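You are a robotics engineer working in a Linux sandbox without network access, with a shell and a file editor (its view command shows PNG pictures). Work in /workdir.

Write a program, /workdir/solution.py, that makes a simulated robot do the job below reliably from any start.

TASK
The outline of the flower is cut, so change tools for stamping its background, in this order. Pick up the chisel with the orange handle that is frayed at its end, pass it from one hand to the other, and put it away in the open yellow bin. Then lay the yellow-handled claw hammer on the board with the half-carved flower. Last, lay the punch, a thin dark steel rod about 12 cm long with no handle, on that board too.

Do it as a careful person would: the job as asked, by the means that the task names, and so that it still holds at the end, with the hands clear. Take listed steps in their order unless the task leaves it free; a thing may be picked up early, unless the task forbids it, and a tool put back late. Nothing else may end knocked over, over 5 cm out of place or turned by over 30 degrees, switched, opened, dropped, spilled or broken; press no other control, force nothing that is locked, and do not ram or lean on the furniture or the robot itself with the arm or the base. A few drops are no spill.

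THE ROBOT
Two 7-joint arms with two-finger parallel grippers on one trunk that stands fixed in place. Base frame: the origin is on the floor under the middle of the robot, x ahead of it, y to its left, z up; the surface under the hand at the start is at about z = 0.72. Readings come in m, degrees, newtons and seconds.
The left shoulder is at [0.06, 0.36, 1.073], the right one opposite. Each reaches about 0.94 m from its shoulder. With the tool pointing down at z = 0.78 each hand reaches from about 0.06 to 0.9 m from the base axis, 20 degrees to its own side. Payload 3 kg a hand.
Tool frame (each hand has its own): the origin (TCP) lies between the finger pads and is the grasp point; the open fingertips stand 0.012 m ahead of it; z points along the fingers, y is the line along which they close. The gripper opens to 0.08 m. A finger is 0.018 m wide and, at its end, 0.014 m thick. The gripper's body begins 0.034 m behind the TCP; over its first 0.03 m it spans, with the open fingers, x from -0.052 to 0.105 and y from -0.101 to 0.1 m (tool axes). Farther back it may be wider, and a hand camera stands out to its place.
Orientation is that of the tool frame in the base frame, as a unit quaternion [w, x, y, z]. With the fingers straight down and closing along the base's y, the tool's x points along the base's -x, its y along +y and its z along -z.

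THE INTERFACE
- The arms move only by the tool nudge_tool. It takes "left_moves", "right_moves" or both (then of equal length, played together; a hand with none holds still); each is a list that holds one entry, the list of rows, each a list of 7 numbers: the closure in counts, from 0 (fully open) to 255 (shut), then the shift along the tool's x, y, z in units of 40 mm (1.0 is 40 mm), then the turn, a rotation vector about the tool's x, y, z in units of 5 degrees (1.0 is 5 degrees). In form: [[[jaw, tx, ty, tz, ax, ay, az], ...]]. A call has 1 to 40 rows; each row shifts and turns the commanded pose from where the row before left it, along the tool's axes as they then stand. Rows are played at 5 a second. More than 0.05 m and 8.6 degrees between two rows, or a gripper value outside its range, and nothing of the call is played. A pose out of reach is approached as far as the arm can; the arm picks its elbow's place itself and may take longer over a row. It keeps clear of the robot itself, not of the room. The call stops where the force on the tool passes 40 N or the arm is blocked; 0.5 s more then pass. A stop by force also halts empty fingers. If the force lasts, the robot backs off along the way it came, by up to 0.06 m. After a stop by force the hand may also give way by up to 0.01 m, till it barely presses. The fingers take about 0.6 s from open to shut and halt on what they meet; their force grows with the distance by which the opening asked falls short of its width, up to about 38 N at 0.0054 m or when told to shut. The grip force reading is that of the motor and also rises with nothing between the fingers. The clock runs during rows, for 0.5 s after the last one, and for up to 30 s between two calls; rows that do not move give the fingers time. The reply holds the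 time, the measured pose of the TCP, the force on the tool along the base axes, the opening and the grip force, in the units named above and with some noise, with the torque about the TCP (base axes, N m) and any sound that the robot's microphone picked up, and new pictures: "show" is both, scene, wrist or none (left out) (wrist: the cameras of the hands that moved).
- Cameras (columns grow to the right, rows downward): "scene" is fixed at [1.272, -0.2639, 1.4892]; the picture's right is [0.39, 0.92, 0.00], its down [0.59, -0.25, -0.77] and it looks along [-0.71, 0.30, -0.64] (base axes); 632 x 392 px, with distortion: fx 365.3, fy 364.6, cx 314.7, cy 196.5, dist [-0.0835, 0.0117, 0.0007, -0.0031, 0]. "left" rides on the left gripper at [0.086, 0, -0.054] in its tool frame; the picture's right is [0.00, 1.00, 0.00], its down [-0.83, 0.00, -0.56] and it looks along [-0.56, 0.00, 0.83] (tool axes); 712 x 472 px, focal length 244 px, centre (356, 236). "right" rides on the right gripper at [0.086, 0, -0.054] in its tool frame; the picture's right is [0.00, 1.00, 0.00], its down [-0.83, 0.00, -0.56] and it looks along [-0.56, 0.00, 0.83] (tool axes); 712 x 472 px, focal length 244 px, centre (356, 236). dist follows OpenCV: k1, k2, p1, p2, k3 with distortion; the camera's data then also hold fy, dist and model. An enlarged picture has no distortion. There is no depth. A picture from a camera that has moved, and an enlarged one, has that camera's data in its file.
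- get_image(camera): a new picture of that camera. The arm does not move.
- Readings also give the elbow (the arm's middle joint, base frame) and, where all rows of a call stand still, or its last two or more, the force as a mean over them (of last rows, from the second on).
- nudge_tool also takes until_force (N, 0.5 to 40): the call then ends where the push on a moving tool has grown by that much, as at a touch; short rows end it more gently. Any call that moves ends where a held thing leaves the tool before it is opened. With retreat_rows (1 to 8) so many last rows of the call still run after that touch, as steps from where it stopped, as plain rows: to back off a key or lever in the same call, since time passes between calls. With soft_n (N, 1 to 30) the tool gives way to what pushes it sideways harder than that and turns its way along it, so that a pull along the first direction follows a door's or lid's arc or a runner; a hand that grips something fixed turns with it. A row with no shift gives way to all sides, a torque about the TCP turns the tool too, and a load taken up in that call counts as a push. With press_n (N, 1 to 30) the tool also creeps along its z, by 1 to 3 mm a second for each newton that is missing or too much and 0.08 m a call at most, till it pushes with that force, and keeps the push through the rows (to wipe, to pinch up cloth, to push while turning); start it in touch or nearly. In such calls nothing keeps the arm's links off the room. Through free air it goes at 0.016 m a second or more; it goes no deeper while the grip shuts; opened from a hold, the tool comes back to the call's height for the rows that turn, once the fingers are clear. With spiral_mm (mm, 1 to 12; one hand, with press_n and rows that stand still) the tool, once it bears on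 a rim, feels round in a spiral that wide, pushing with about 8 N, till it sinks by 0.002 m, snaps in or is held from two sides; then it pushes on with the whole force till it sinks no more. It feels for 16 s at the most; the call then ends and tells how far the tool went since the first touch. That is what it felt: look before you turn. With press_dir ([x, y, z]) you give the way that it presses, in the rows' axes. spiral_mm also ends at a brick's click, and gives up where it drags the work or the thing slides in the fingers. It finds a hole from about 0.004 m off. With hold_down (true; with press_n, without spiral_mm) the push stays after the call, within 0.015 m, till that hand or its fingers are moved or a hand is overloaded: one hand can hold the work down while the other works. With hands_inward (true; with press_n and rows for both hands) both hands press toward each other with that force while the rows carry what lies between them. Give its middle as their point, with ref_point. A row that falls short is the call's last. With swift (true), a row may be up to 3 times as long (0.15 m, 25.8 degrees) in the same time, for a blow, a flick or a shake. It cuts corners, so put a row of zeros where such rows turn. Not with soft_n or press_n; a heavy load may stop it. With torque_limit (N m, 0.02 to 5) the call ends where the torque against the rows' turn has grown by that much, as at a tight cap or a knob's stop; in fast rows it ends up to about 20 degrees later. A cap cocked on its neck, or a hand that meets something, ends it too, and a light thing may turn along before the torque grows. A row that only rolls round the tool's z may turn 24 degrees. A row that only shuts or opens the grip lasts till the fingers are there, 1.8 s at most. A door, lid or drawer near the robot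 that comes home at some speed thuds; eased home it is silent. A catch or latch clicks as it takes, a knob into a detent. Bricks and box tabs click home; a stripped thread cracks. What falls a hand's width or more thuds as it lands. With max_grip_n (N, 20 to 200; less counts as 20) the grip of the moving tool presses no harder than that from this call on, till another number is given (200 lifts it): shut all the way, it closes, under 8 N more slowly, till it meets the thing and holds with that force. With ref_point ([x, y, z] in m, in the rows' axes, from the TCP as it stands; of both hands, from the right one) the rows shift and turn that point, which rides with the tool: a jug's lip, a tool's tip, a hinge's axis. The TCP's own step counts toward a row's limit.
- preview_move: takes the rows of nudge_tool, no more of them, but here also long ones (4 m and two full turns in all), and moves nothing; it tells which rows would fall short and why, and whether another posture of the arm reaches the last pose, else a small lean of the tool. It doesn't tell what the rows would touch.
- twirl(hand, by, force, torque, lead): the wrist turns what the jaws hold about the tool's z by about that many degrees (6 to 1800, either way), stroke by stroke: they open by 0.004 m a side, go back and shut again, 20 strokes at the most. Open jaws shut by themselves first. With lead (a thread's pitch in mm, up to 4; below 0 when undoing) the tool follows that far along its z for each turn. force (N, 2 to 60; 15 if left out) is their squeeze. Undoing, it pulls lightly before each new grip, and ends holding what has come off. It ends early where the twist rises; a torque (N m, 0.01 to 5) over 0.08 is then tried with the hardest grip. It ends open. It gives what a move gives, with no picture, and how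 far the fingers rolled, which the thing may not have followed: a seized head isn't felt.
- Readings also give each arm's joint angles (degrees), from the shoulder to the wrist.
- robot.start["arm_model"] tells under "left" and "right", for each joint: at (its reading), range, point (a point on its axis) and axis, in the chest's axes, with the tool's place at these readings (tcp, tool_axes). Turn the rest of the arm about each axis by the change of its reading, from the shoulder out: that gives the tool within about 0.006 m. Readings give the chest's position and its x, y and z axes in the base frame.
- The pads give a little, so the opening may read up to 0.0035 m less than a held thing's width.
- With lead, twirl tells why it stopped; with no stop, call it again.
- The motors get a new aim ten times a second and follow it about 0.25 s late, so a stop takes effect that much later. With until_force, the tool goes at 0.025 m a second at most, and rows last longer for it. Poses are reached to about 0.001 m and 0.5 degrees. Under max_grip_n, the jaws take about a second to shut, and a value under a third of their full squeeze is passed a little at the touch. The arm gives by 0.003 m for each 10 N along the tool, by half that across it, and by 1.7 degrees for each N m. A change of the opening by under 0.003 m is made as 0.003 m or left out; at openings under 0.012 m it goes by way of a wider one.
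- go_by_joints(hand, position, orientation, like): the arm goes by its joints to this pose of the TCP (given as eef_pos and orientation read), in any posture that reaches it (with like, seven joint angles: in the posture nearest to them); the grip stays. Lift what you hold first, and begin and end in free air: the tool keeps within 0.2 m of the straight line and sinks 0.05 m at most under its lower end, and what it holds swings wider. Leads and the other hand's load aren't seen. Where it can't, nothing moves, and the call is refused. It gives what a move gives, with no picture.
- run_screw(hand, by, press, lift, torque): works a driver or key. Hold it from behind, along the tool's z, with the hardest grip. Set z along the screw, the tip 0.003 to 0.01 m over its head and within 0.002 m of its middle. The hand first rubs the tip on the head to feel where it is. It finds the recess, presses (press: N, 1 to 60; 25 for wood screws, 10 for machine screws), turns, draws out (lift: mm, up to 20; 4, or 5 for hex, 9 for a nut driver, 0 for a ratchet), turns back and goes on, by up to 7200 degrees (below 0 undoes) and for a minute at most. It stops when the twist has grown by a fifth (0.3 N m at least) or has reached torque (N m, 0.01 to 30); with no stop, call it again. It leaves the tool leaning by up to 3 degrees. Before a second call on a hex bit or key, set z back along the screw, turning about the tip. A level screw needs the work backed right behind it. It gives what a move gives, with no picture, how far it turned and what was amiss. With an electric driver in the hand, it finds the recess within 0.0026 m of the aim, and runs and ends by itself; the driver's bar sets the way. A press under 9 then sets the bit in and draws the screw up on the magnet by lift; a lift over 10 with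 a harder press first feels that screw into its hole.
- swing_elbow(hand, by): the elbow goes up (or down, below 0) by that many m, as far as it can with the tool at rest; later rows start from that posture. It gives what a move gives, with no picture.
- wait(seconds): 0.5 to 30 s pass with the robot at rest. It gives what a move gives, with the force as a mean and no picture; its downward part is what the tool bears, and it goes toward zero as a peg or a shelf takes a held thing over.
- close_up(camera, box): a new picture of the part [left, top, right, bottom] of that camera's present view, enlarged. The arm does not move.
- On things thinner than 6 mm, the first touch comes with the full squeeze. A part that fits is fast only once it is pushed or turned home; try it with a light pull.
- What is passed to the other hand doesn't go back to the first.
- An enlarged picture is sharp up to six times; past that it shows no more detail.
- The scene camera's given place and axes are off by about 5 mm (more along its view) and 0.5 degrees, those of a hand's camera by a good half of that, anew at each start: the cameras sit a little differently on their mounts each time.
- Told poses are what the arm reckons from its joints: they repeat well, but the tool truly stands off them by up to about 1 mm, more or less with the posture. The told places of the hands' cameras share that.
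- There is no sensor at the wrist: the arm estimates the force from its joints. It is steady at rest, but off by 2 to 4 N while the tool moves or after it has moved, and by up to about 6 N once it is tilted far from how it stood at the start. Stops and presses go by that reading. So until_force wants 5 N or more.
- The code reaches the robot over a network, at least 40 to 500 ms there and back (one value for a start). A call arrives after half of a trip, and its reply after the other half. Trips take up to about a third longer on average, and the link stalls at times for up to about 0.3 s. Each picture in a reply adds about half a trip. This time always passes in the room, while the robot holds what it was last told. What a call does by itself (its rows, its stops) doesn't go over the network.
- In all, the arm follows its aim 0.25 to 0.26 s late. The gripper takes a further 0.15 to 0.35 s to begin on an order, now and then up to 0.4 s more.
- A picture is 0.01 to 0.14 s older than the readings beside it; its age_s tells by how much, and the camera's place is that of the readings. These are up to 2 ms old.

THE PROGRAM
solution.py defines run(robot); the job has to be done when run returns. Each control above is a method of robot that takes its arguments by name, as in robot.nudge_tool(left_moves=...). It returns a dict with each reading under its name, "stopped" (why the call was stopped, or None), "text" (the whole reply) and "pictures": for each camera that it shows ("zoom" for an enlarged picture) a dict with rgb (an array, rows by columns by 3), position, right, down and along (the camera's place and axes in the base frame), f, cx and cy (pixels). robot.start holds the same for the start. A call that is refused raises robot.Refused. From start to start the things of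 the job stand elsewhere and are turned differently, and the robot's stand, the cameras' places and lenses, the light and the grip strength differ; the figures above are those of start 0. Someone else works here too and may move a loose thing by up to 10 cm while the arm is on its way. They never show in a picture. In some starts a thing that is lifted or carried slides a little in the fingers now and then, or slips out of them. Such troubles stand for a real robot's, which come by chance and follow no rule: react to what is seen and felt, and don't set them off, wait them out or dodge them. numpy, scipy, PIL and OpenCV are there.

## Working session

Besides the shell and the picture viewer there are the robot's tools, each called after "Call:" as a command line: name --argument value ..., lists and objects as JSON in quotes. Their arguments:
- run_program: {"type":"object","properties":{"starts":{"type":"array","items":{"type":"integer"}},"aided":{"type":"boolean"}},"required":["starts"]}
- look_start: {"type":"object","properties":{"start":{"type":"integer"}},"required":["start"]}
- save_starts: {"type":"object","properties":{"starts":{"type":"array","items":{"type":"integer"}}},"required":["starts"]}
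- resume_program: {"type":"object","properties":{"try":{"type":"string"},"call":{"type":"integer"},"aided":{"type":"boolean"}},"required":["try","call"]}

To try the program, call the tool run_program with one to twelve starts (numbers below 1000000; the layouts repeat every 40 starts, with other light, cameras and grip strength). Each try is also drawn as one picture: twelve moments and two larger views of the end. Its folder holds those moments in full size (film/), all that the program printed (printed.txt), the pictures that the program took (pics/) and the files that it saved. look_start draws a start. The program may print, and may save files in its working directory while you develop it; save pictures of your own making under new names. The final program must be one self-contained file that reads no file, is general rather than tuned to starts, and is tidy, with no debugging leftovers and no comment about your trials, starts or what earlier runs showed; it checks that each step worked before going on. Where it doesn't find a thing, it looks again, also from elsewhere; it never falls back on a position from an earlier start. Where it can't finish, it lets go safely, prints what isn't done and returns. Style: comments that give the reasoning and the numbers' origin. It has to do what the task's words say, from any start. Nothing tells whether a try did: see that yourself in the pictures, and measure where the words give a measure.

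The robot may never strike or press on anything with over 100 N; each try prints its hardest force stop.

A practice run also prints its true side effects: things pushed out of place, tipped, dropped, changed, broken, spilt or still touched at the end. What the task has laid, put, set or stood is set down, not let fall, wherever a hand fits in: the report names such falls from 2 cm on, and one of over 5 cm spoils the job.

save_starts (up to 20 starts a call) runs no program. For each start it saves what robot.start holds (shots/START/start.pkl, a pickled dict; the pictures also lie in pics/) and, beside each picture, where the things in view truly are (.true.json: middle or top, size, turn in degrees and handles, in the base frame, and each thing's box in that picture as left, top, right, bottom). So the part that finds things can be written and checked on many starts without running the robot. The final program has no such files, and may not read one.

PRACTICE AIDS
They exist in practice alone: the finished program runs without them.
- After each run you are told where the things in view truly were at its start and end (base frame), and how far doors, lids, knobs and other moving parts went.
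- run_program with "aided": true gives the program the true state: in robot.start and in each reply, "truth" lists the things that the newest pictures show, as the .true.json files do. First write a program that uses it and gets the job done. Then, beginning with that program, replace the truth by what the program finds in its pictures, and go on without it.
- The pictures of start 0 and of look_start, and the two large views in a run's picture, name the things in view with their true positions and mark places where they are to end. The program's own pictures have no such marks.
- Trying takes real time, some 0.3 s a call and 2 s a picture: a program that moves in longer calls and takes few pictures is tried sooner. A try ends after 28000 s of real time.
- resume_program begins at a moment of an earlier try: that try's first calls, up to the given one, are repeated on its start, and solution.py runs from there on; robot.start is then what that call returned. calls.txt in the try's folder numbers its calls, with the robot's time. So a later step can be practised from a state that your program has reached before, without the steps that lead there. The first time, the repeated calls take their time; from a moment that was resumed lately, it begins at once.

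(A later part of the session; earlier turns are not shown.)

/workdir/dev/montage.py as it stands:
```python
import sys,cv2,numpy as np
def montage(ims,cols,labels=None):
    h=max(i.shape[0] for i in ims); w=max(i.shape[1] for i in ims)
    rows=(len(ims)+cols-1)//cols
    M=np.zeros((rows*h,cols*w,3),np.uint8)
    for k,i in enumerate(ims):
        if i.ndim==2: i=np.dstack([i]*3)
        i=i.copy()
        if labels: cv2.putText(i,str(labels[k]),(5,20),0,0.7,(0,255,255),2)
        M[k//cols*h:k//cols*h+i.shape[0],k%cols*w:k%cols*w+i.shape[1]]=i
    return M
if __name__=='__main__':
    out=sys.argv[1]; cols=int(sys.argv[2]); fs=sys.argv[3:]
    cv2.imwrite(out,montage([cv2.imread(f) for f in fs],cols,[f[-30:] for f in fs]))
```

View /workdir/tmp/a.png

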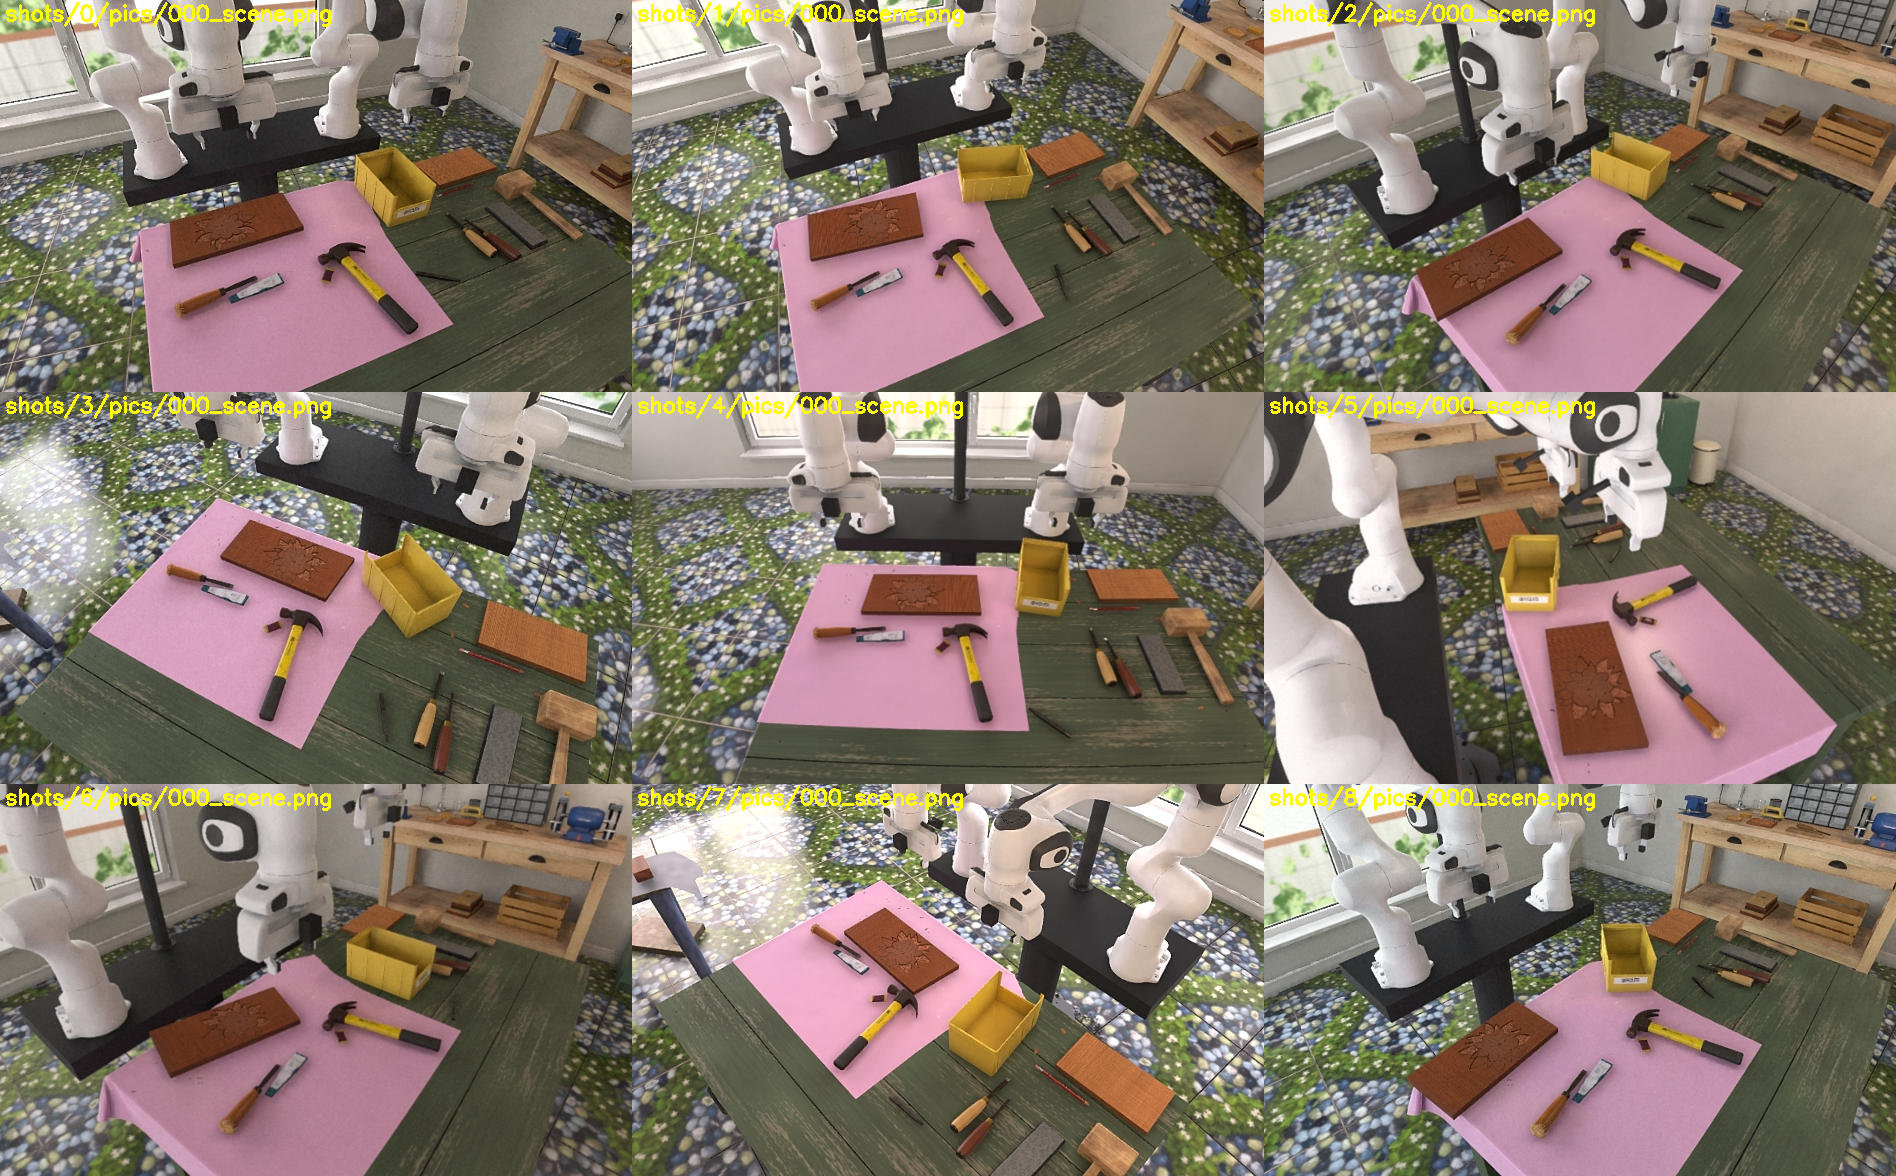

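View /workdir/tmp/b.png

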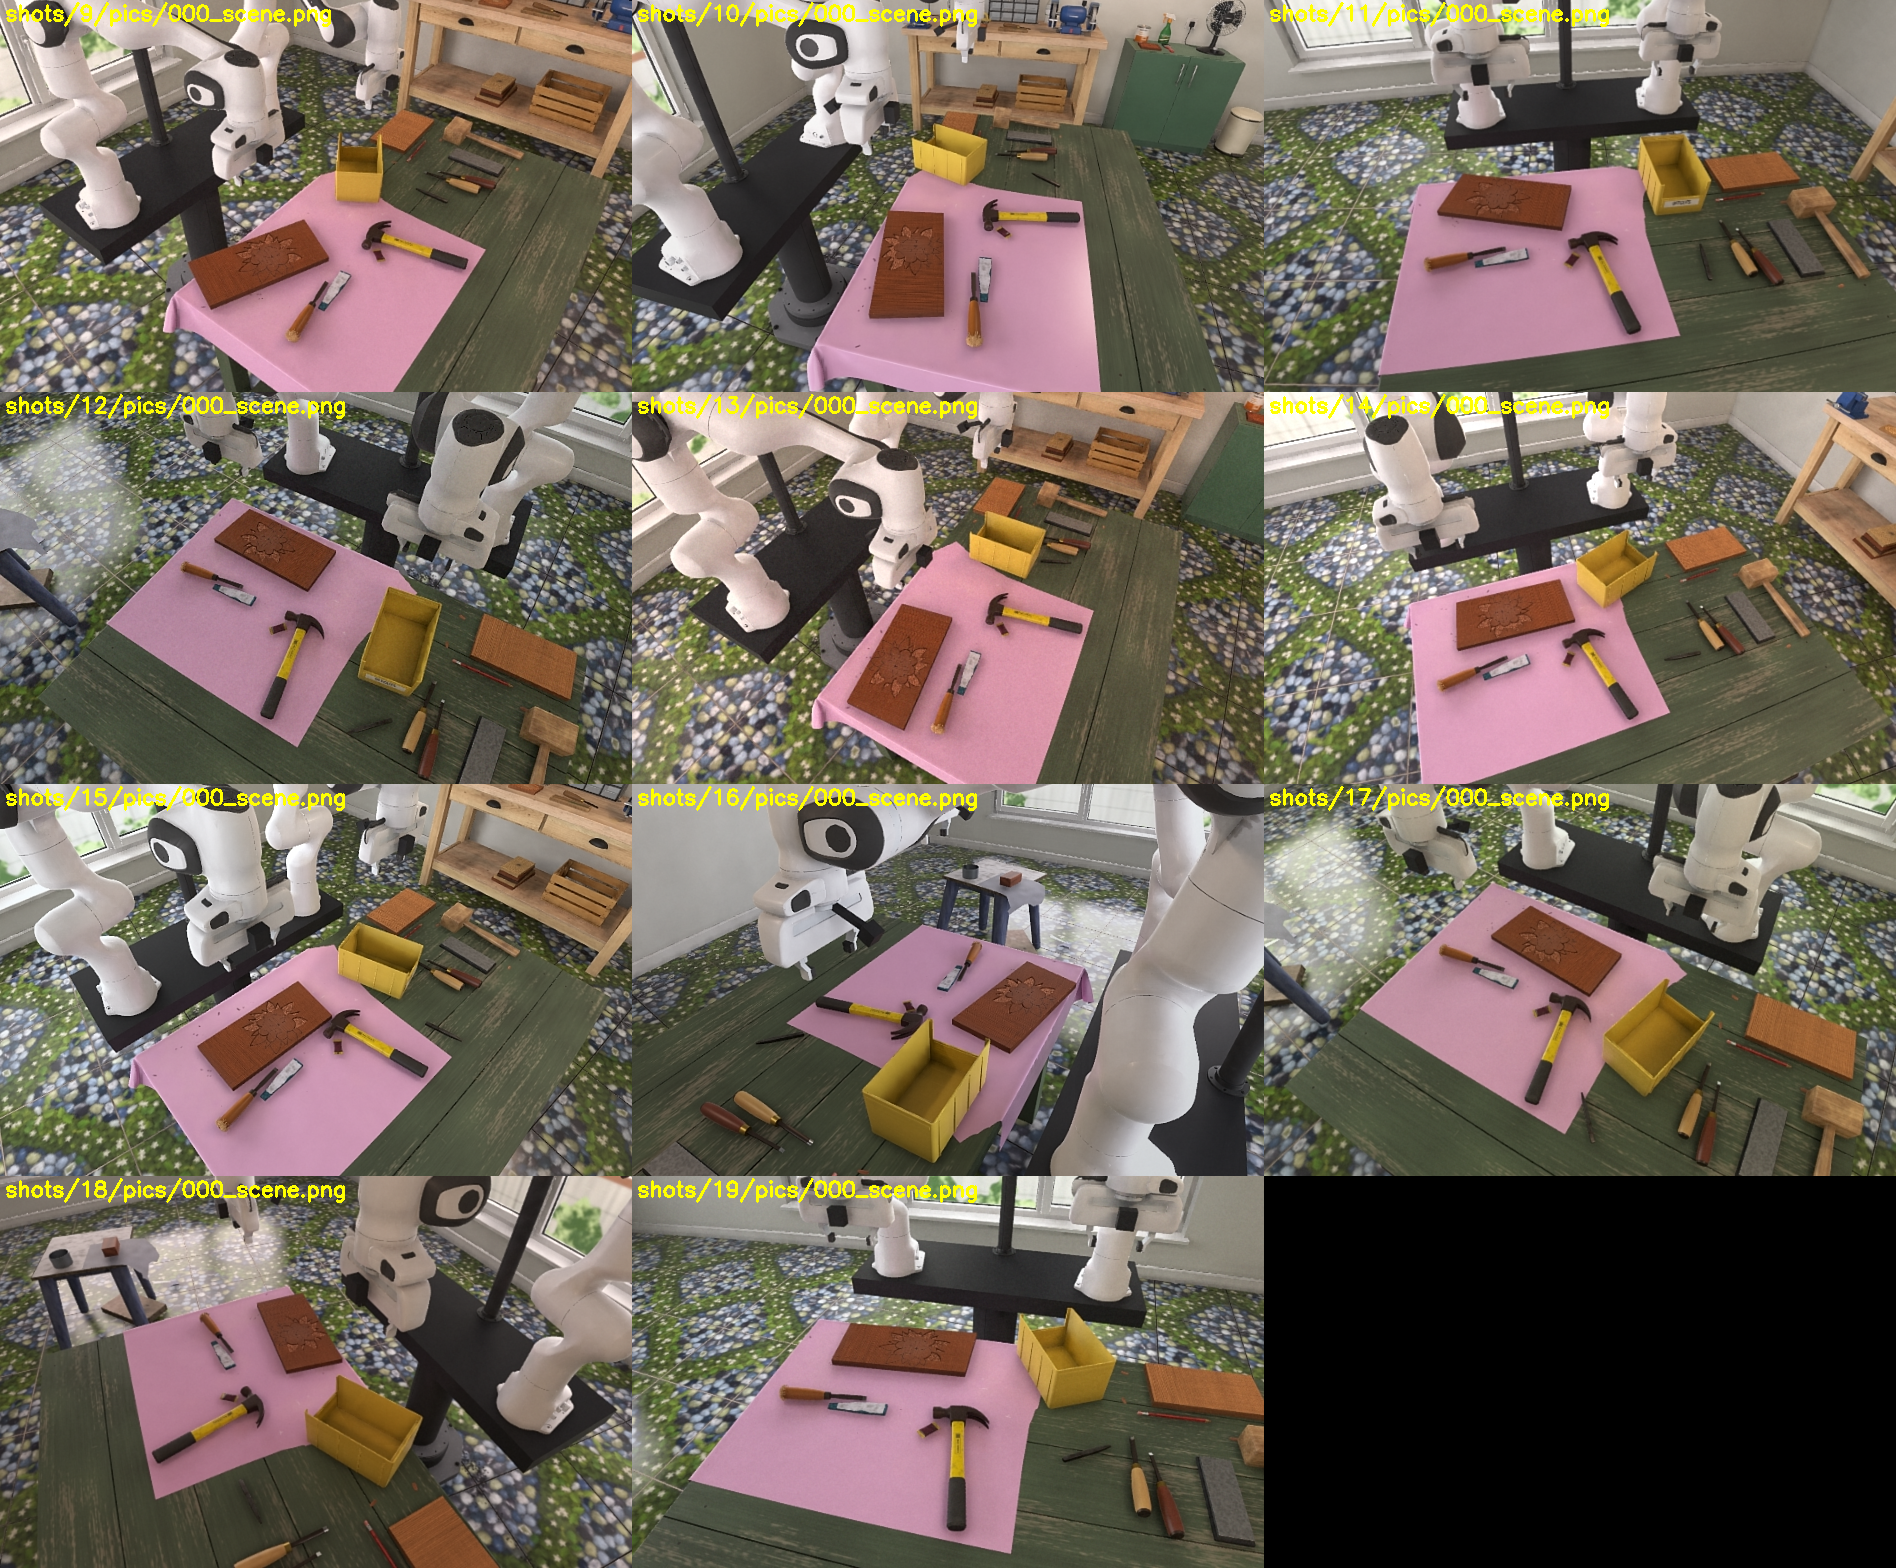

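Call:
save_starts --starts '[20,21,22,23,24,25,26,27,28,29,30,31,32,33,34,35,36,37,38,39]'

```text
shots/20: start.pkl, pics/000_scene.true.json, pics/000_right.true.json, pics/000_left.true.json
shots/21: start.pkl, pics/000_scene.true.json, pics/000_right.true.json, pics/000_left.true.json
shots/22: start.pkl, pics/000_scene.true.json, pics/000_right.true.json, pics/000_left.true.json
shots/23: start.pkl, pics/000_scene.true.json, pics/000_right.true.json, pics/000_left.true.json
shots/24: start.pkl, pics/000_scene.true.json, pics/000_right.true.json, pics/000_left.true.json
shots/25: start.pkl, pics/000_scene.true.json, pics/000_right.true.json, pics/000_left.true.json
shots/26: start.pkl, pics/000_scene.true.json, pics/000_right.true.json, pics/000_left.true.json
shots/27: start.pkl, pics/000_scene.true.json, pics/000_right.true.json, pics/000_left.true.json
shots/28: start.pkl, pics/000_scene.true.json, pics/000_right.true.json, pics/000_left.true.json
shots/29: start.pkl, pics/000_scene.true.json, pics/000_right.true.json, pics/000_left.true.json
shots/30: start.pkl, pics/000_scene.true.json, pics/000_right.true.json, pics/000_left.true.json
shots/31: start.pkl, pics/000_scene.true.json, pics/000_right.true.json, pics/000_left.true.json
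shots/32: start.pkl, pics/000_scene.true.json, pics/000_right.true.json, pics/000_left.true.json
shots/33: start.pkl, pics/000_scene.true.json, pics/000_right.true.json, pics/000_left.true.json
shots/34: start.pkl, pics/000_scene.true.json, pics/000_right.true.json, pics/000_left.true.json
shots/35: start.pkl, pics/000_scene.true.json, pics/000_right.true.json, pics/000_left.true.json
shots/36: start.pkl, pics/000_scene.true.json, pics/000_right.true.json, pics/000_left.true.json
shots/37: start.pkl, pics/000_scene.true.json, pics/000_right.true.json, pics/000_left.true.json
shots/38: start.pkl, pics/000_scene.true.json, pics/000_right.true.json, pics/000_left.true.json
shots/39: start.pkl, pics/000_scene.true.json, pics/000_right.true.json, pics/000_left.true.json
```

```bash
cd /workdir; python3 - <<'E'
import json,pickle,numpy as np
for s in range(40):
    T={}
    for c in ['scene','left','right']:
        for t in json.load(open(f'shots/{s}/pics/000_{c}.true.json'))['things']: T[t['name']]=t
    st=pickle.load(open(f'shots/{s}/start.pkl','rb'))
    g=lambda n:(T[n]['centre'][:2],T[n]['yaw'])
    p=np.array(T['matting punch']['centre'][:2]); d=p-[.06,.36]
    b=np.array(T['half-carved flower board']['centre'][:2])
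    print(s,'ch',g('flat chisel with the frayed handle'),'bin',g('offcut bin'),'bd',g('half-carved flower board'),'pu',g('matting punch'),'r %.3f rel %d'%(np.linalg.norm(d),(T['matting punch']['yaw']-np.degrees(np.arctan2(d[1],d[0]))+90)%180-90),'bdL %.2f'%np.linalg.norm(b-[.06,.36]), 'f',st['pictures']['left']['f'],st['pictures']['right']['f'],st['pictures']['left']['rgb'].shape[:2], st['pictures']['scene'].get('model'))
E
cat > solution.py <<'E'
import numpy as np, cv2
from scipy.spatial.transform import Rotation as Rot
HOME=np.diag([-1.,1,-1])
def pose(r,h):
    q=r[h+'_orientation']; return np.array(r[h+'_eef_pos']),Rot.from_quat([q[1],q[2],q[3],q[0]]).as_matrix()
def Rz(d): return Rot.from_euler('z',d,degrees=True).as_matrix()
def Ry(d): return Rot.from_euler('y',d,degrees=True).as_matrix()
def Rx(d): return Rot.from_euler('x',d,degrees=True).as_matrix()
class B:
    def __init__(s,robot): s.robot=robot; s.r=robot.start; s.jaw={'left':0,'right':0}
    def move(s,h,p,R,**kw):
        p0,R0=pose(s.r,h); rv=Rot.from_matrix(R0.T@R).as_rotvec(); d=np.array(p)-p0
        n=int(max(np.linalg.norm(d)/0.04,np.degrees(np.linalg.norm(rv))/8,1))+1
        rows=[]
        for i in range(n):
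            Ri=R0@Rot.from_rotvec(rv*i/n).as_matrix()
            rows.append([s.jaw[h]]+list(Ri.T@d/n/0.04)+list(np.degrees(rv)/n/5))
        s.r=s.robot.nudge_tool(**{h+'_moves':[[list(map(float,r)) for r in rows]]},**kw)
        p1,R1=pose(s.r,h)
        print(h,'err',np.round(p1-p,4),round(np.degrees(Rot.from_matrix(R1.T@R).magnitude()),2),s.r['stopped'],s.r[h+'_joint angles'],s.r['time_s'])
def zoom(robot,cam,pic,P,half):
    d=np.array(P)-pic['position']; z=d@pic['along']
    u=pic['cx']+pic['f']*(d@pic['right'])/z; v=pic['cy']+pic['f']*(d@pic['down'])/z
    r=robot.close_up(camera=cam,box=[int(max(u-half*1.5,0)),int(max(v-half,0)),int(u+half*1.5),int(v+half)])
    z=r['pictures']['zoom']; print({k:(v if k!='rgb' else v.shape) for k,v in z.items()}); print(r['text'])
def run(robot):
    b=B(robot)
    sc=robot.start['pictures']['scene']
    zoom(robot,'scene',sc,[.51,.32,.78],45)
    zoom(robot,'scene',sc,[.6086,-.1789,1.19],65)
    b.move('right',[.68,-.30,.90],Rz(0)@HOME)
    r=robot.get_image(camera='right'); print(r['text'])
    zoom(robot,'right',r['pictures']['right'],[.676,-.275,.73],110)
    b.move('right',[.45,-.18,.95],Rz(0)@HOME)
    r=robot.get_image(camera='right')
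    b.move('left',[.80,.27,.92],Rz(0)@HOME)
    r=robot.get_image(camera='left')
    zoom(robot,'left',r['pictures']['left'],[.84,.27,.73],70)
    b.move('left',[.72,.08,.92],Rz(0)@HOME)
    r=robot.get_image(camera='left')
    zoom(robot,'left',r['pictures']['left'],[.76,.08,.73],150)
    b.move('left',[.52,.32,1.0],Rz(0)@HOME)
    r=robot.get_image(camera='left')
    b.move('left',[.55,.2,1.0],Rz(-90)@HOME)
    b.move('right',[.55,-.2,1.0],Rz(90)@HOME)
    r=robot.get_image(camera='scene')
    zoom(robot,'scene',sc,[.55,-.2,1.07],65)
    b.move('left',[.55,.15,1.05],Rx(-55)@Rz(-90)@HOME)
    r=robot.get_image(camera='left')
    b.move('right',[.55,-.2,1.0],Rz(0)@HOME)
    r=robot.get_image(camera='left')
    b.move('right',[.55,-.2,1.0],Rz(-80)@HOME)
    r=robot.get_image(camera='left')
    print(robot.preview_move(left_moves=[[[0,0,0,20,0,0,0]]]))
E
```

```text
0 ch ([0.676, -0.275], 100.0) bin ([0.51, 0.32], 90.0) bd ([0.449, -0.184], -88.0) pu ([0.84, 0.27], 54.0) r 0.785 rel 60 bdL 0.67 f 243.6 243.6 (472, 712) radial
1 ch ([0.727, -0.375], 100.0) bin ([0.522, 0.202], -16.0) bd ([0.524, -0.264], 84.0) pu ([0.949, 0.223], -15.0) r 0.899 rel -6 bdL 0.78 f 243.6 243.6 (472, 712) radial
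2 ch ([0.678, -0.325], 101.0) bin ([0.463, 0.267], -81.0) bd ([0.458, -0.326], -96.0) pu ([0.788, 0.265], 19.0) r 0.734 rel 26 bdL 0.79 f 243.6 243.6 (472, 712) radial
3 ch ([0.728, -0.325], 101.0) bin ([0.516, 0.235], -34.0) bd ([0.543, -0.134], 91.0) pu ([0.866, 0.311], 29.0) r 0.807 rel 32 bdL 0.69 f 243.6 243.6 (472, 712) radial
4 ch ([0.626, -0.325], 100.0) bin ([0.419, 0.269], 80.0) bd ([0.457, -0.122], -88.0) pu ([0.897, 0.222], -129.0) r 0.848 rel 60 bdL 0.62 f 243.6 243.6 (472, 712) radial
5 ch ([0.676, -0.325], 100.0) bin ([0.459, 0.217], -21.0) bd ([0.488, -0.192], -100.0) pu ([0.778, 0.303], 46.0) r 0.720 rel 50 bdL 0.70 f 243.6 243.6 (472, 712) radial
6 ch ([0.578, -0.275], 101.0) bin ([0.581, 0.329], 90.0) bd ([0.357, -0.153], 71.0) pu ([0.815, 0.304], 109.0) r 0.757 rel -66 bdL 0.59 f 243.6 243.6 (472, 712) radial
7 ch ([0.677, -0.375], 100.0) bin ([0.567, 0.228], -82.0) bd ([0.543, -0.211], 90.0) pu ([0.895, 0.233], 94.0) r 0.845 rel -77 bdL 0.75 f 243.6 243.6 (472, 712) radial
8 ch ([0.779, -0.375], 101.0) bin ([0.575, 0.154], 43.0) bd ([0.529, -0.39], 94.0) pu ([0.823, 0.247], -30.0) r 0.771 rel -21 bdL 0.88 f 243.6 243.6 (472, 712) radial
9 ch ([0.778, -0.275], 101.0) bin ([0.574, 0.268], -148.0) bd ([0.561, -0.224], 67.0) pu ([0.821, 0.349], 180.0) r 0.761 rel 0 bdL 0.77 f 243.6 243.6 (472, 712) radial
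10 ch ([0.777, -0.325], 100.0) bin ([0.58, 0.268], -111.0) bd ([0.582, -0.207], 105.0) pu ([0.943, 0.267], 149.0) r 0.888 rel -24 bdL 0.77 f 243.6 243.6 (472, 712) radial
11 ch ([0.727, -0.375], 100.0) bin ([0.529, 0.242], 89.0) bd ([0.519, -0.267], -107.0) pu ([0.827, 0.253], 172.0) r 0.774 rel 0 bdL 0.78 f 243.6 243.6 (472, 712) radial
12 ch ([0.677, -0.325], 100.0) bin ([0.613, 0.271], 98.0) bd ([0.472, -0.227], -91.0) pu ([0.835, 0.302], -45.0) r 0.777 rel -40 bdL 0.72 f 243.6 243.6 (472, 712) radial
13 ch ([0.726, -0.325], 100.0) bin ([0.649, 0.267], -90.0) bd ([0.551, -0.29], -81.0) pu ([0.836, 0.33], 24.0) r 0.777 rel 26 bdL 0.81 f 243.6 243.6 (472, 712) radial
14 ch ([0.676, -0.325], 100.0) bin ([0.475, 0.202], -160.0) bd ([0.504, -0.173], -91.0) pu ([0.826, 0.286], -98.0) r 0.770 rel 87 bdL 0.69 f 243.6 243.6 (472, 712) radial
15 ch ([0.576, -0.275], 100.0) bin ([0.502, 0.31], 107.0) bd ([0.443, -0.111], 90.0) pu ([0.802, 0.272], 13.0) r 0.747 rel 19 bdL 0.61 f 243.6 243.6 (472, 712) radial
16 ch ([0.578, -0.175], 101.0) bin ([0.391, 0.355], 1.0) bd ([0.361, -0.065], -100.0) pu ([0.829, 0.374], 48.0) r 0.769 rel 46 bdL 0.52 f 243.6 243.6 (472, 712) radial
17 ch ([0.576, -0.275], 100.0) bin ([0.573, 0.306], -106.0) bd ([0.406, -0.088], -95.0) pu ([0.81, 0.246], -138.0) r 0.759 rel 50 bdL 0.57 f 243.6 243.6 (472, 712) radial
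18 ch ([0.726, -0.325], 100.0) bin ([0.519, 0.242], 28.0) bd ([0.483, -0.23], 85.0) pu ([0.82, 0.269], 94.0) r 0.765 rel -79 bdL 0.73 f 243.6 243.6 (472, 712) radial
19 ch ([0.728, -0.325], 101.0) bin ([0.507, 0.228], -63.0) bd ([0.496, -0.186], 96.0) pu ([0.76, 0.303], 121.0) r 0.702 rel -54 bdL 0.70 f 243.6 243.6 (472, 712) radial
20 ch ([0.678, -0.275], 101.0) bin ([0.483, 0.312], -90.0) bd ([0.478, -0.151], -93.0) pu ([0.849, 0.311], -162.0) r 0.791 rel 21 bdL 0.66 f 243.6 243.6 (472, 712) radial
21 ch ([0.776, -0.375], 100.0) bin ([0.593, 0.182], 167.0) bd ([0.643, -0.211], 90.0) pu ([0.89, 0.159], -35.0) r 0.854 rel -21 bdL 0.82 f 243.6 243.6 (472, 712) radial
22 ch ([0.578, -0.375], 101.0) bin ([0.373, 0.166], 153.0) bd ([0.397, -0.334], 81.0) pu ([0.839, 0.334], -56.0) r 0.779 rel -54 bdL 0.77 f 243.6 243.6 (472, 712) radial
23 ch ([0.776, -0.325], 100.0) bin ([0.554, 0.285], -84.0) bd ([0.556, -0.228], -90.0) pu ([0.838, 0.208], 77.0) r 0.793 rel 88 bdL 0.77 f 243.6 243.6 (472, 712) radial
24 ch ([0.777, -0.275], 100.0) bin ([0.565, 0.316], -98.0) bd ([0.591, -0.193], -91.0) pu ([0.788, 0.28], 47.0) r 0.732 rel 53 bdL 0.77 f 243.6 243.6 (472, 712) radial
25 ch ([0.676, -0.275], 100.0) bin ([0.478, 0.318], -67.0) bd ([0.422, -0.163], 90.0) pu ([0.758, 0.326], -66.0) r 0.699 rel -63 bdL 0.64 f 243.6 243.6 (472, 712) radial
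26 ch ([0.678, -0.375], 101.0) bin ([0.481, 0.177], -151.0) bd ([0.452, -0.383], -104.0) pu ([0.83, 0.272], 163.0) r 0.775 rel -10 bdL 0.84 f 243.6 243.6 (472, 712) radial
27 ch ([0.777, -0.325], 100.0) bin ([0.657, 0.243], -97.0) bd ([0.596, -0.256], -91.0) pu ([0.931, 0.272], -101.0) r 0.875 rel 84 bdL 0.82 f 243.6 243.6 (472, 712) radial
28 ch ([0.726, -0.325], 100.0) bin ([0.572, 0.253], 176.0) bd ([0.519, -0.18], 106.0) pu ([0.726, 0.256], 102.0) r 0.674 rel -69 bdL 0.71 f 243.6 243.6 (472, 712) radial
29 ch ([0.576, -0.375], 100.0) bin ([0.394, 0.22], -1.0) bd ([0.369, -0.206], 95.0) pu ([0.82, 0.224], 76.0) r 0.772 rel 86 bdL 0.64 f 243.6 243.6 (472, 712) radial
30 ch ([0.576, -0.375], 100.0) bin ([0.393, 0.219], -79.0) bd ([0.377, -0.152], -103.0) pu ([0.838, 0.334], 6.0) r 0.778 rel 7 bdL 0.60 f 243.6 243.6 (472, 712) radial
31 ch ([0.676, -0.325], 100.0) bin ([0.569, 0.269], 87.0) bd ([0.478, -0.194], -93.0) pu ([0.877, 0.322], 48.0) r 0.818 rel 50 bdL 0.69 f 243.6 243.6 (472, 712) radial
32 ch ([0.728, -0.325], 101.0) bin ([0.517, 0.24], 42.0) bd ([0.526, -0.165], -91.0) pu ([0.761, 0.325], 25.0) r 0.702 rel 27 bdL 0.70 f 243.6 243.6 (472, 712) radial
33 ch ([0.676, -0.275], 100.0) bin ([0.489, 0.34], 98.0) bd ([0.543, -0.111], 90.0) pu ([0.861, 0.306], 50.0) r 0.803 rel 53 bdL 0.67 f 243.6 243.6 (472, 712) radial
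34 ch ([0.778, -0.275], 101.0) bin ([0.559, 0.3], -96.0) bd ([0.643, -0.111], 90.0) pu ([0.866, 0.359], -88.0) r 0.806 rel -87 bdL 0.75 f 243.6 243.6 (472, 712) radial
35 ch ([0.727, -0.275], 100.0) bin ([0.517, 0.32], 85.0) bd ([0.593, -0.111], 90.0) pu ([0.815, 0.28], 119.0) r 0.759 rel -54 bdL 0.71 f 243.6 243.6 (472, 712) radial
36 ch ([0.778, -0.325], 101.0) bin ([0.63, 0.266], 100.0) bd ([0.643, -0.161], 90.0) pu ([0.889, 0.229], -42.0) r 0.839 rel -33 bdL 0.78 f 243.6 243.6 (472, 712) radial
37 ch ([0.726, -0.325], 100.0) bin ([0.512, 0.252], 13.0) bd ([0.593, -0.161], 90.0) pu ([0.757, 0.324], 164.0) r 0.698 rel -13 bdL 0.75 f 243.6 243.6 (472, 712) radial
38 ch ([0.778, -0.325], 101.0) bin ([0.611, 0.258], -84.0) bd ([0.553, -0.117], -80.0) pu ([0.832, 0.292], 38.0) r 0.775 rel 43 bdL 0.69 f 243.6 243.6 (472, 712) radial
39 ch ([0.726, -0.325], 100.0) bin ([0.533, 0.243], 178.0) bd ([0.557, -0.155], -93.0) pu ([0.909, 0.325], 25.0) r 0.850 rel 27 bdL 0.72 f 243.6 243.6 (472, 712) radial
```

Call:
run_program --starts '[0]'

```text
start 0: the program ran to its end; ended at 29 s after 26 calls; force stops 0; side effects: none; picture: runs/003_start0/film.png
truly, at the start (base frame, m): flat chisel with the frayed handle middle [0.676, -0.275, 0.734], turned 100.0 degrees; offcut bin middle [0.51, 0.32, 0.783], turned 90.0 degrees; claw hammer middle [0.797, 0.091, 0.734], turned 102.0 degrees; half-carved flower board middle [0.449, -0.184, 0.729], turned -88.0 degrees; matting punch middle [0.84, 0.27, 0.725], turned 54.0 degrees; folded sanding pad middle [0.688, -0.169, 0.724]; pink table cover middle [0.591, -0.175, 0.699], its own corners [[0.968, -0.453, 0.595], [0.968, 0.22, 0.72], [0.347, 0.208, 0.595], [0.311, -0.483, 0.56]], 76% lying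 open; gouge middle [0.746, 0.453, 0.732], turned -179.0 degrees; wood chip middle [0.52, 0.445, 0.721], turned -161.0 degrees; wrapped sweet middle [0.721, 0.002, 0.726], turned 140.0 degrees
truly, at the end (base frame, m): flat chisel with the frayed handle middle [0.676, -0.275, 0.734], turned 100.0 degrees; offcut bin middle [0.51, 0.32, 0.783], turned 90.0 degrees; claw hammer middle [0.797, 0.091, 0.734], turned 102.0 degrees; half-carved flower board middle [0.449, -0.184, 0.729], turned -88.0 degrees; matting punch middle [0.84, 0.27, 0.725], turned 54.0 degrees; pink table cover middle [0.591, -0.175, 0.699], its own corners [[0.968, -0.453, 0.595], [0.968, 0.22, 0.72], [0.347, 0.208, 0.595], [0.311, -0.483, 0.56]], 76% lying open; folded sanding pad middle [0.688, -0.169, 0.724]; wrapped sweet middle [0.721, 0.002, 0.726], turned 140.0 degrees
truly, parts that move: right bench drawer slides from 0 (shut) to 300 (open) mm: 0 at the start, 0 to 0 on the way, 0 at the end
 25.0, -0.2, 110.7, 0.2, 44.4, 5.2] 2.4
taken
{'position': array([ 0.5932, -0.3001,  0.9543]), 'right': array([-2.4e-03,  1.0e+00, -6.0e-04]), 'down': array([0.8269, 0.0023, 0.5622]), 'along': array([ 0.5622,  0.0009, -0.8269]), 'f': 522.6, 'cx': 300.2, 'cy': 366.9, 'age_s': 0.026, 'rgb': (472, 712, 3)}
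2.15 times; it has an f, cx and cy of its own
right err [ 0.0002  0.0001 -0.0014] 0.26 None [16.8, -9.1, 8.2, 149.2, 1.8, 39.7, 23.5] 4.8
left err [-0.0006  0.0005  0.0016] 0.11 None [6.0, 44.7, 1.3, 73.9, -1.0, 61.5, 7.4] 7.1
{'position': array([0.7129, 0.2709, 0.9758]), 'right': array([-1.6e-03,  1.0e+00, -4.0e-04]), 'down': array([0.8265, 0.0015, 0.5629]), 'along': array([ 5.629e-01,  5.000e-04, -8.265e-01]), 'f': 821.2, 'cx': 359.4, 'cy': 337.1, 'age_s': 0.039, 'rgb': (472, 712, 3)}
3.37 times; it has an f, cx and cy of its own
left err [ 0.0004 -0.0005 -0.0009] 0.16 None [20.2, 39.0, 3.7, 84.2, -2.9, 56.9, 24.7] 9.3
{'position': array([0.6334, 0.0799, 0.9736]), 'right': array([-0.0014,  1.    , -0.    ]), 'down': array([0.8266, 0.0012, 0.5628]), 'along': array([ 5.628e-01,  8.000e-04, -8.266e-01]), 'f': 383.2, 'cx': 356.0, 'cy': 281.6, 'age_s': 0.046, 'rgb': (472, 712, 3)}
1.57 times; it has an f, cx and cy of its own
left err [ 0.0003 -0.0005 -0.0012] 0.16 None [7.3, -9.1, -2.2, 140.6, -0.5, 48.3, 5.4] 12.9
left err [ 0.0005 -0.0008  0.0005] 0.3 None [16.9, -0.4, 1.2, 130.1, 0.2, 50.5, -72.3] 16.2
right err [ 0.0002 -0.0004  0.0007] 0.51 None [17.3, -0.4, 0.7, 130.1, 0.1, 50.6, -71.6] 19.2
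{'position': array([ 1.272 , -0.2639,  1.4892]), 'right': array([0.388 , 0.9216, 0.    ]), 'down': array([ 0.5913, -0.2489, -0.7671]), 'along': array([-0.707 ,  0.2977, -0.6415]), 'f': 1058.7, 'cx': 620.5, 'cy': 361.4, 'age_s': 0.114, 'rgb': (389, 632, 3)}
2.90 times; it has an f, cx and cy of its own
left err [-0.0015  0.0006  0.0001] 0.12 None [14.6, -1.9, -5.5, 132.1, 66.1, 61.8, -121.4] 22.4
right err [ 0.0001 -0.0003 -0.0003] 0.47 None [16.4, -0.5, 1.7, 130.3, -0.5, 50.2, 18.4] 25.6
right err [-0.0002 -0.0004 -0.0001] 0.38 None [15.5, -0.7, 2.5, 130.6, 0.3, 49.8, 97.9] 28.6
{'stopped': None, 'text': 'left hand would fall short: row 1 (row 1: joint 1, 2 at its end (1 is at the shoulder); short by 0.386 m and 0.0 degrees; no clear posture reaches the last pose from here)', 'left hand would fall short': 'row 1 (row 1: joint 1, 2 at its end (1 is at the shoulder); short by 0.386 m and 0.0 degrees; no clear posture reaches the last pose from here)', 'pictures': {}}
```

```bash
cd /workdir/runs/003_start0; ls . pics; cat calls.txt; head -30 printed.txt; cd pics; python3 /workdir/dev/montage.py /workdir/tmp/a.png 2 $(ls *zoom.png)
```

```text
.:
calls.txt
film
film.png
pics
printed.txt
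solution.py

pics:
000_left.json
000_left.png
000_right.json
000_right.png
000_scene.json
000_scene.png
001_zoom.json
001_zoom.png
002_zoom.json
002_zoom.png
004_right.json
004_right.png
005_zoom.json
005_zoom.png
007_right.json
007_right.png
010_left.json
010_left.png
011_zoom.json
011_zoom.png
013_left.json
013_left.png
014_zoom.json
014_zoom.png
017_left.json
017_left.png
021_scene.json
021_scene.png
022_zoom.json
022_zoom.png
024_left.json
024_left.png
027_left.json
027_left.png
029_left.json
029_left.png
1 0.1 s close_up
2 0.3 s close_up
3 2.4 s nudge_tool
4 2.5 s get_image
5 2.7 s close_up
6 4.8 s nudge_tool
7 5.0 s get_image
8 7.1 s nudge_tool
9 7.2 s get_image
10 7.4 s close_up
11 9.3 s nudge_tool
12 9.5 s get_image
13 9.7 s close_up
14 12.9 s nudge_tool
15 13.1 s get_image
16 16.2 s nudge_tool
17 19.2 s nudge_tool
18 19.3 s get_image
19 19.5 s close_up
20 22.4 s nudge_tool
21 22.5 s get_image
22 25.6 s nudge_tool
23 25.7 s get_image
24 28.6 s nudge_tool
25 28.8 s get_image
26 29.0 s preview_move
{'position': array([ 1.272 , -0.2639,  1.4892]), 'right': array([0.388 , 0.9216, 0.    ]), 'down': array([ 0.5913, -0.2489, -0.7671]), 'along': array([-0.707 ,  0.2977, -0.6415]), 'f': 1550.1, 'cx': -11.8, 'cy': 266.3, 'age_s': 0.103, 'rgb': (389, 632, 3)}
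4.24 times; it has an f, cx and cy of its own
{'position': array([ 1.272 , -0.2639,  1.4892]), 'right': array([0.388 , 0.9216, 0.    ]), 'down': array([ 0.5913, -0.2489, -0.7671]), 'along': array([-0.707 ,  0.2977, -0.6415]), 'f': 1040.5, 'cx': 599.5, 'cy': 485.0, 'age_s': 0.103, 'rgb': (389, 632, 3)}
2.85 times; it has an f, cx and cy of its own
right err [0.     0.0004 0.0007] 0.16 None [5.7, 25.0, -0.2, 110.7, 0.2, 44.4, 5.2] 2.4
taken
{'position': array([ 0.5932, -0.3001,  0.9543]), 'right': array([-2.4e-03,  1.0e+00, -6.0e-04]), 'down': array([0.8269, 0.0023, 0.5622]), 'along': array([ 0.5622,  0.0009, -0.8269]), 'f': 522.6, 'cx': 300.2, 'cy': 366.9, 'age_s': 0.026, 'rgb': (472, 712, 3)}
2.15 times; it has an f, cx and cy of its own
right err [ 0.0002  0.0001 -0.0014] 0.26 None [16.8, -9.1, 8.2, 149.2, 1.8, 39.7, 23.5] 4.8
left err [-0.0006  0.0005  0.0016] 0.11 None [6.0, 44.7, 1.3, 73.9, -1.0, 61.5, 7.4] 7.1
{'position': array([0.7129, 0.2709, 0.9758]), 'right': array([-1.6e-03,  1.0e+00, -4.0e-04]), 'down': array([0.8265, 0.0015, 0.5629]), 'along': array([ 5.629e-01,  5.000e-04, -8.265e-01]), 'f': 821.2, 'cx': 359.4, 'cy': 337.1, 'age_s': 0.039, 'rgb': (472, 712, 3)}
3.37 times; it has an f, cx and cy of its own
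left err [ 0.0004 -0.0005 -0.0009] 0.16 None [20.2, 39.0, 3.7, 84.2, -2.9, 56.9, 24.7] 9.3
{'position': array([0.6334, 0.0799, 0.9736]), 'right': array([-0.0014,  1.    , -0.    ]), 'down': array([0.8266, 0.0012, 0.5628]), 'along': array([ 5.628e-01,  8.000e-04, -8.266e-01]), 'f': 383.2, 'cx': 356.0, 'cy': 281.6, 'age_s': 0.046, 'rgb': (472, 712, 3)}
1.57 times; it has an f, cx and cy of its own
left err [ 0.0003 -0.0005 -0.0012] 0.16 None [7.3, -9.1, -2.2, 140.6, -0.5, 48.3, 5.4] 12.9
left err [ 0.0005 -0.0008  0.0005] 0.3 None [16.9, -0.4, 1.2, 130.1, 0.2, 50.5, -72.3] 16.2
right err [ 0.0002 -0.0004  0.0007] 0.51 None [17.3, -0.4, 0.7, 130.1, 0.1, 50.6, -71.6] 19.2
{'position': array([ 1.272 , -0.2639,  1.4892]), 'right': array([0.388 , 0.9216, 0.    ]), 'down': array([ 0.5913, -0.2489, -0.7671]), 'along': array([-0.707 ,  0.2977, -0.6415]), 'f': 1058.7, 'cx': 620.5, 'cy': 361.4, 'age_s': 0.114, 'rgb': (389, 632, 3)}
2.90 times; it has an f, cx and cy of its own
left err [-0.0015  0.0006  0.0001] 0.12 None [14.6, -1.9, -5.5, 132.1, 66.1, 61.8, -121.4] 22.4
right err [ 0.0001 -0.0003 -0.0003] 0.47 None [16.4, -0.5, 1.7, 130.3, -0.5, 50.2, 18.4] 25.6
right err [-0.0002 -0.0004 -0.0001] 0.38 None [15.5, -0.7, 2.5, 130.6, 0.3, 49.8, 97.9] 28.6
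{'stopped': None, 'text': 'left hand would fall short: row 1 (row 1: joint 1, 2 at its end (1 is at the shoulder); short by 0.386 m and 0.0 degrees; no clear posture reaches the last pose from here)', 'left hand would fall short': 'row 1 (row 1: joint 1, 2 at its end (1 is at the shoulder); short by 0.386 m and 0.0 degrees; no clear posture reaches the last pose from here)', 'pictures': {}}
```

View /workdir/tmp/a.png

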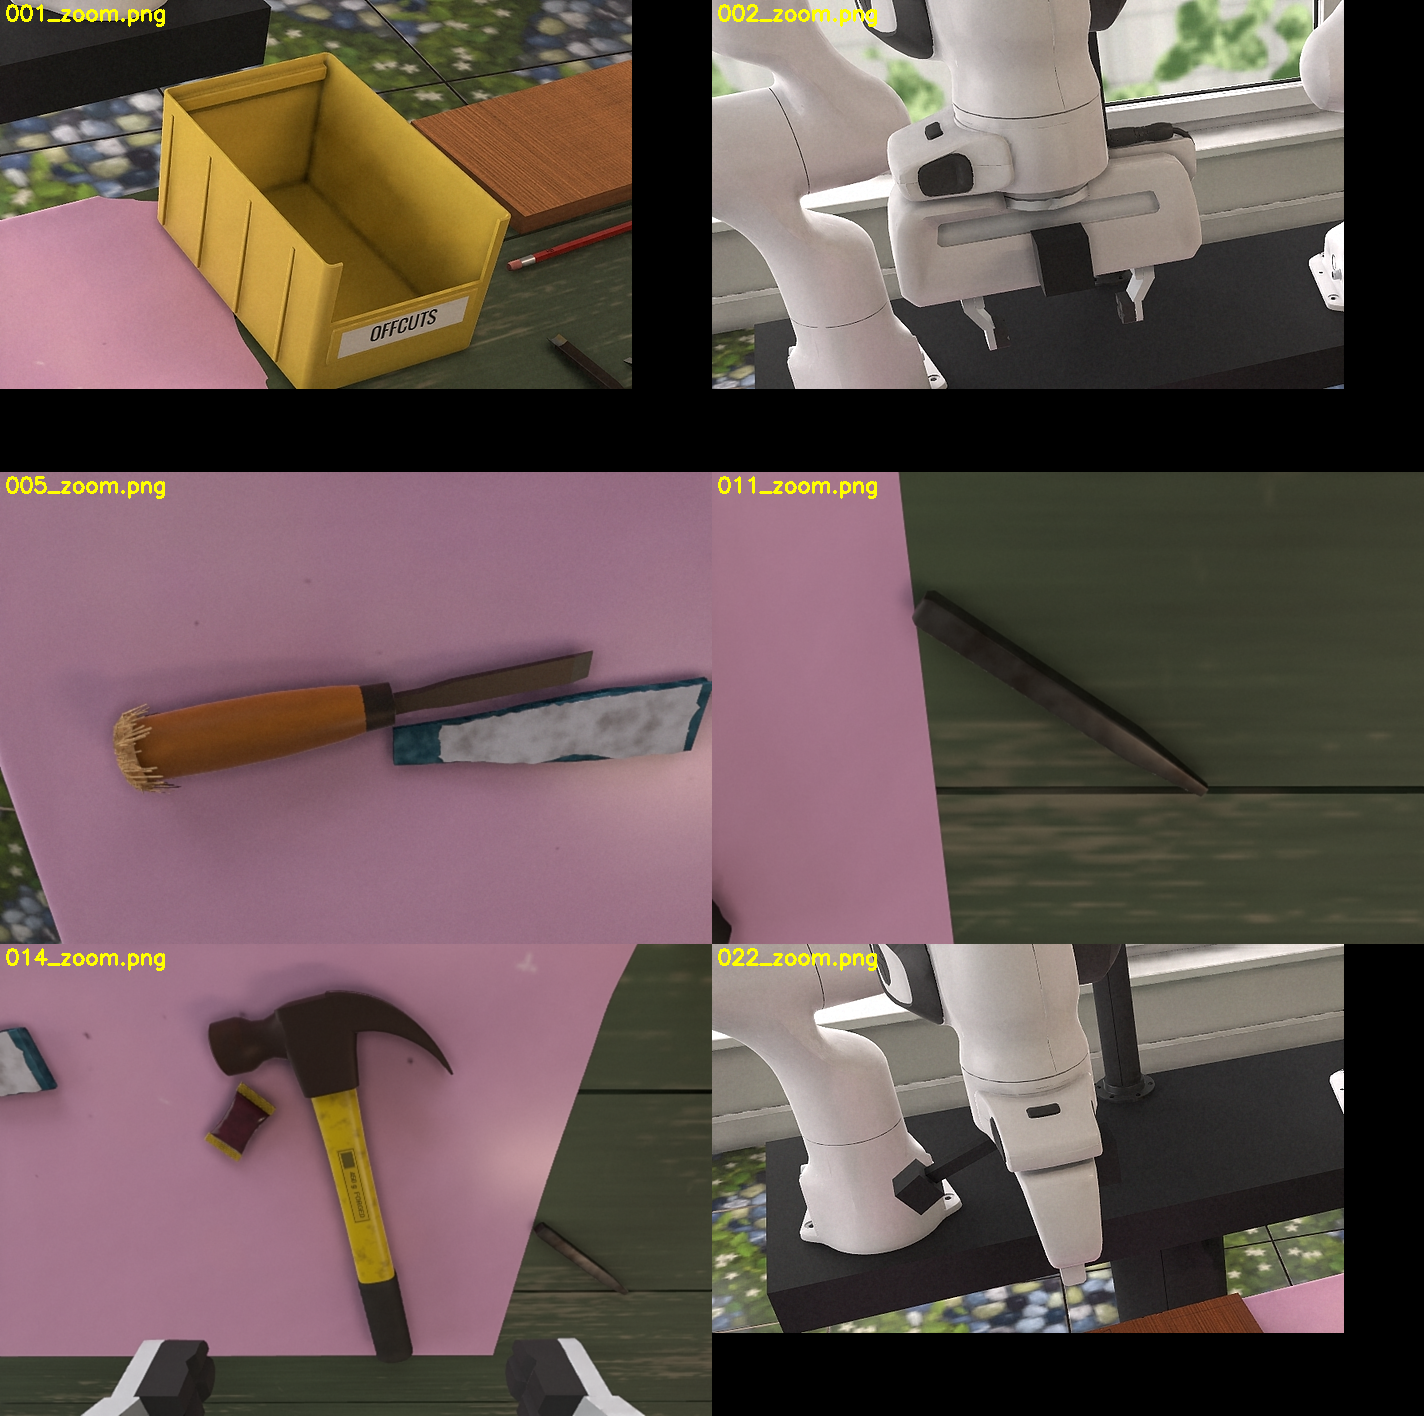

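```bash
cd /workdir/runs/003_start0/pics; python3 /workdir/dev/montage.py /workdir/tmp/a.png 2 004_right.png 007_right.png 010_left.png 017_left.png 024_left.png 027_left.png 029_left.png 021_scene.png; cd /workdir; python3 dev/montage.py tmp/b.png 3 shots/{1,5,7,8,12,16,22,27,28}/pics/000_left.png
```

```text
(no output)
```

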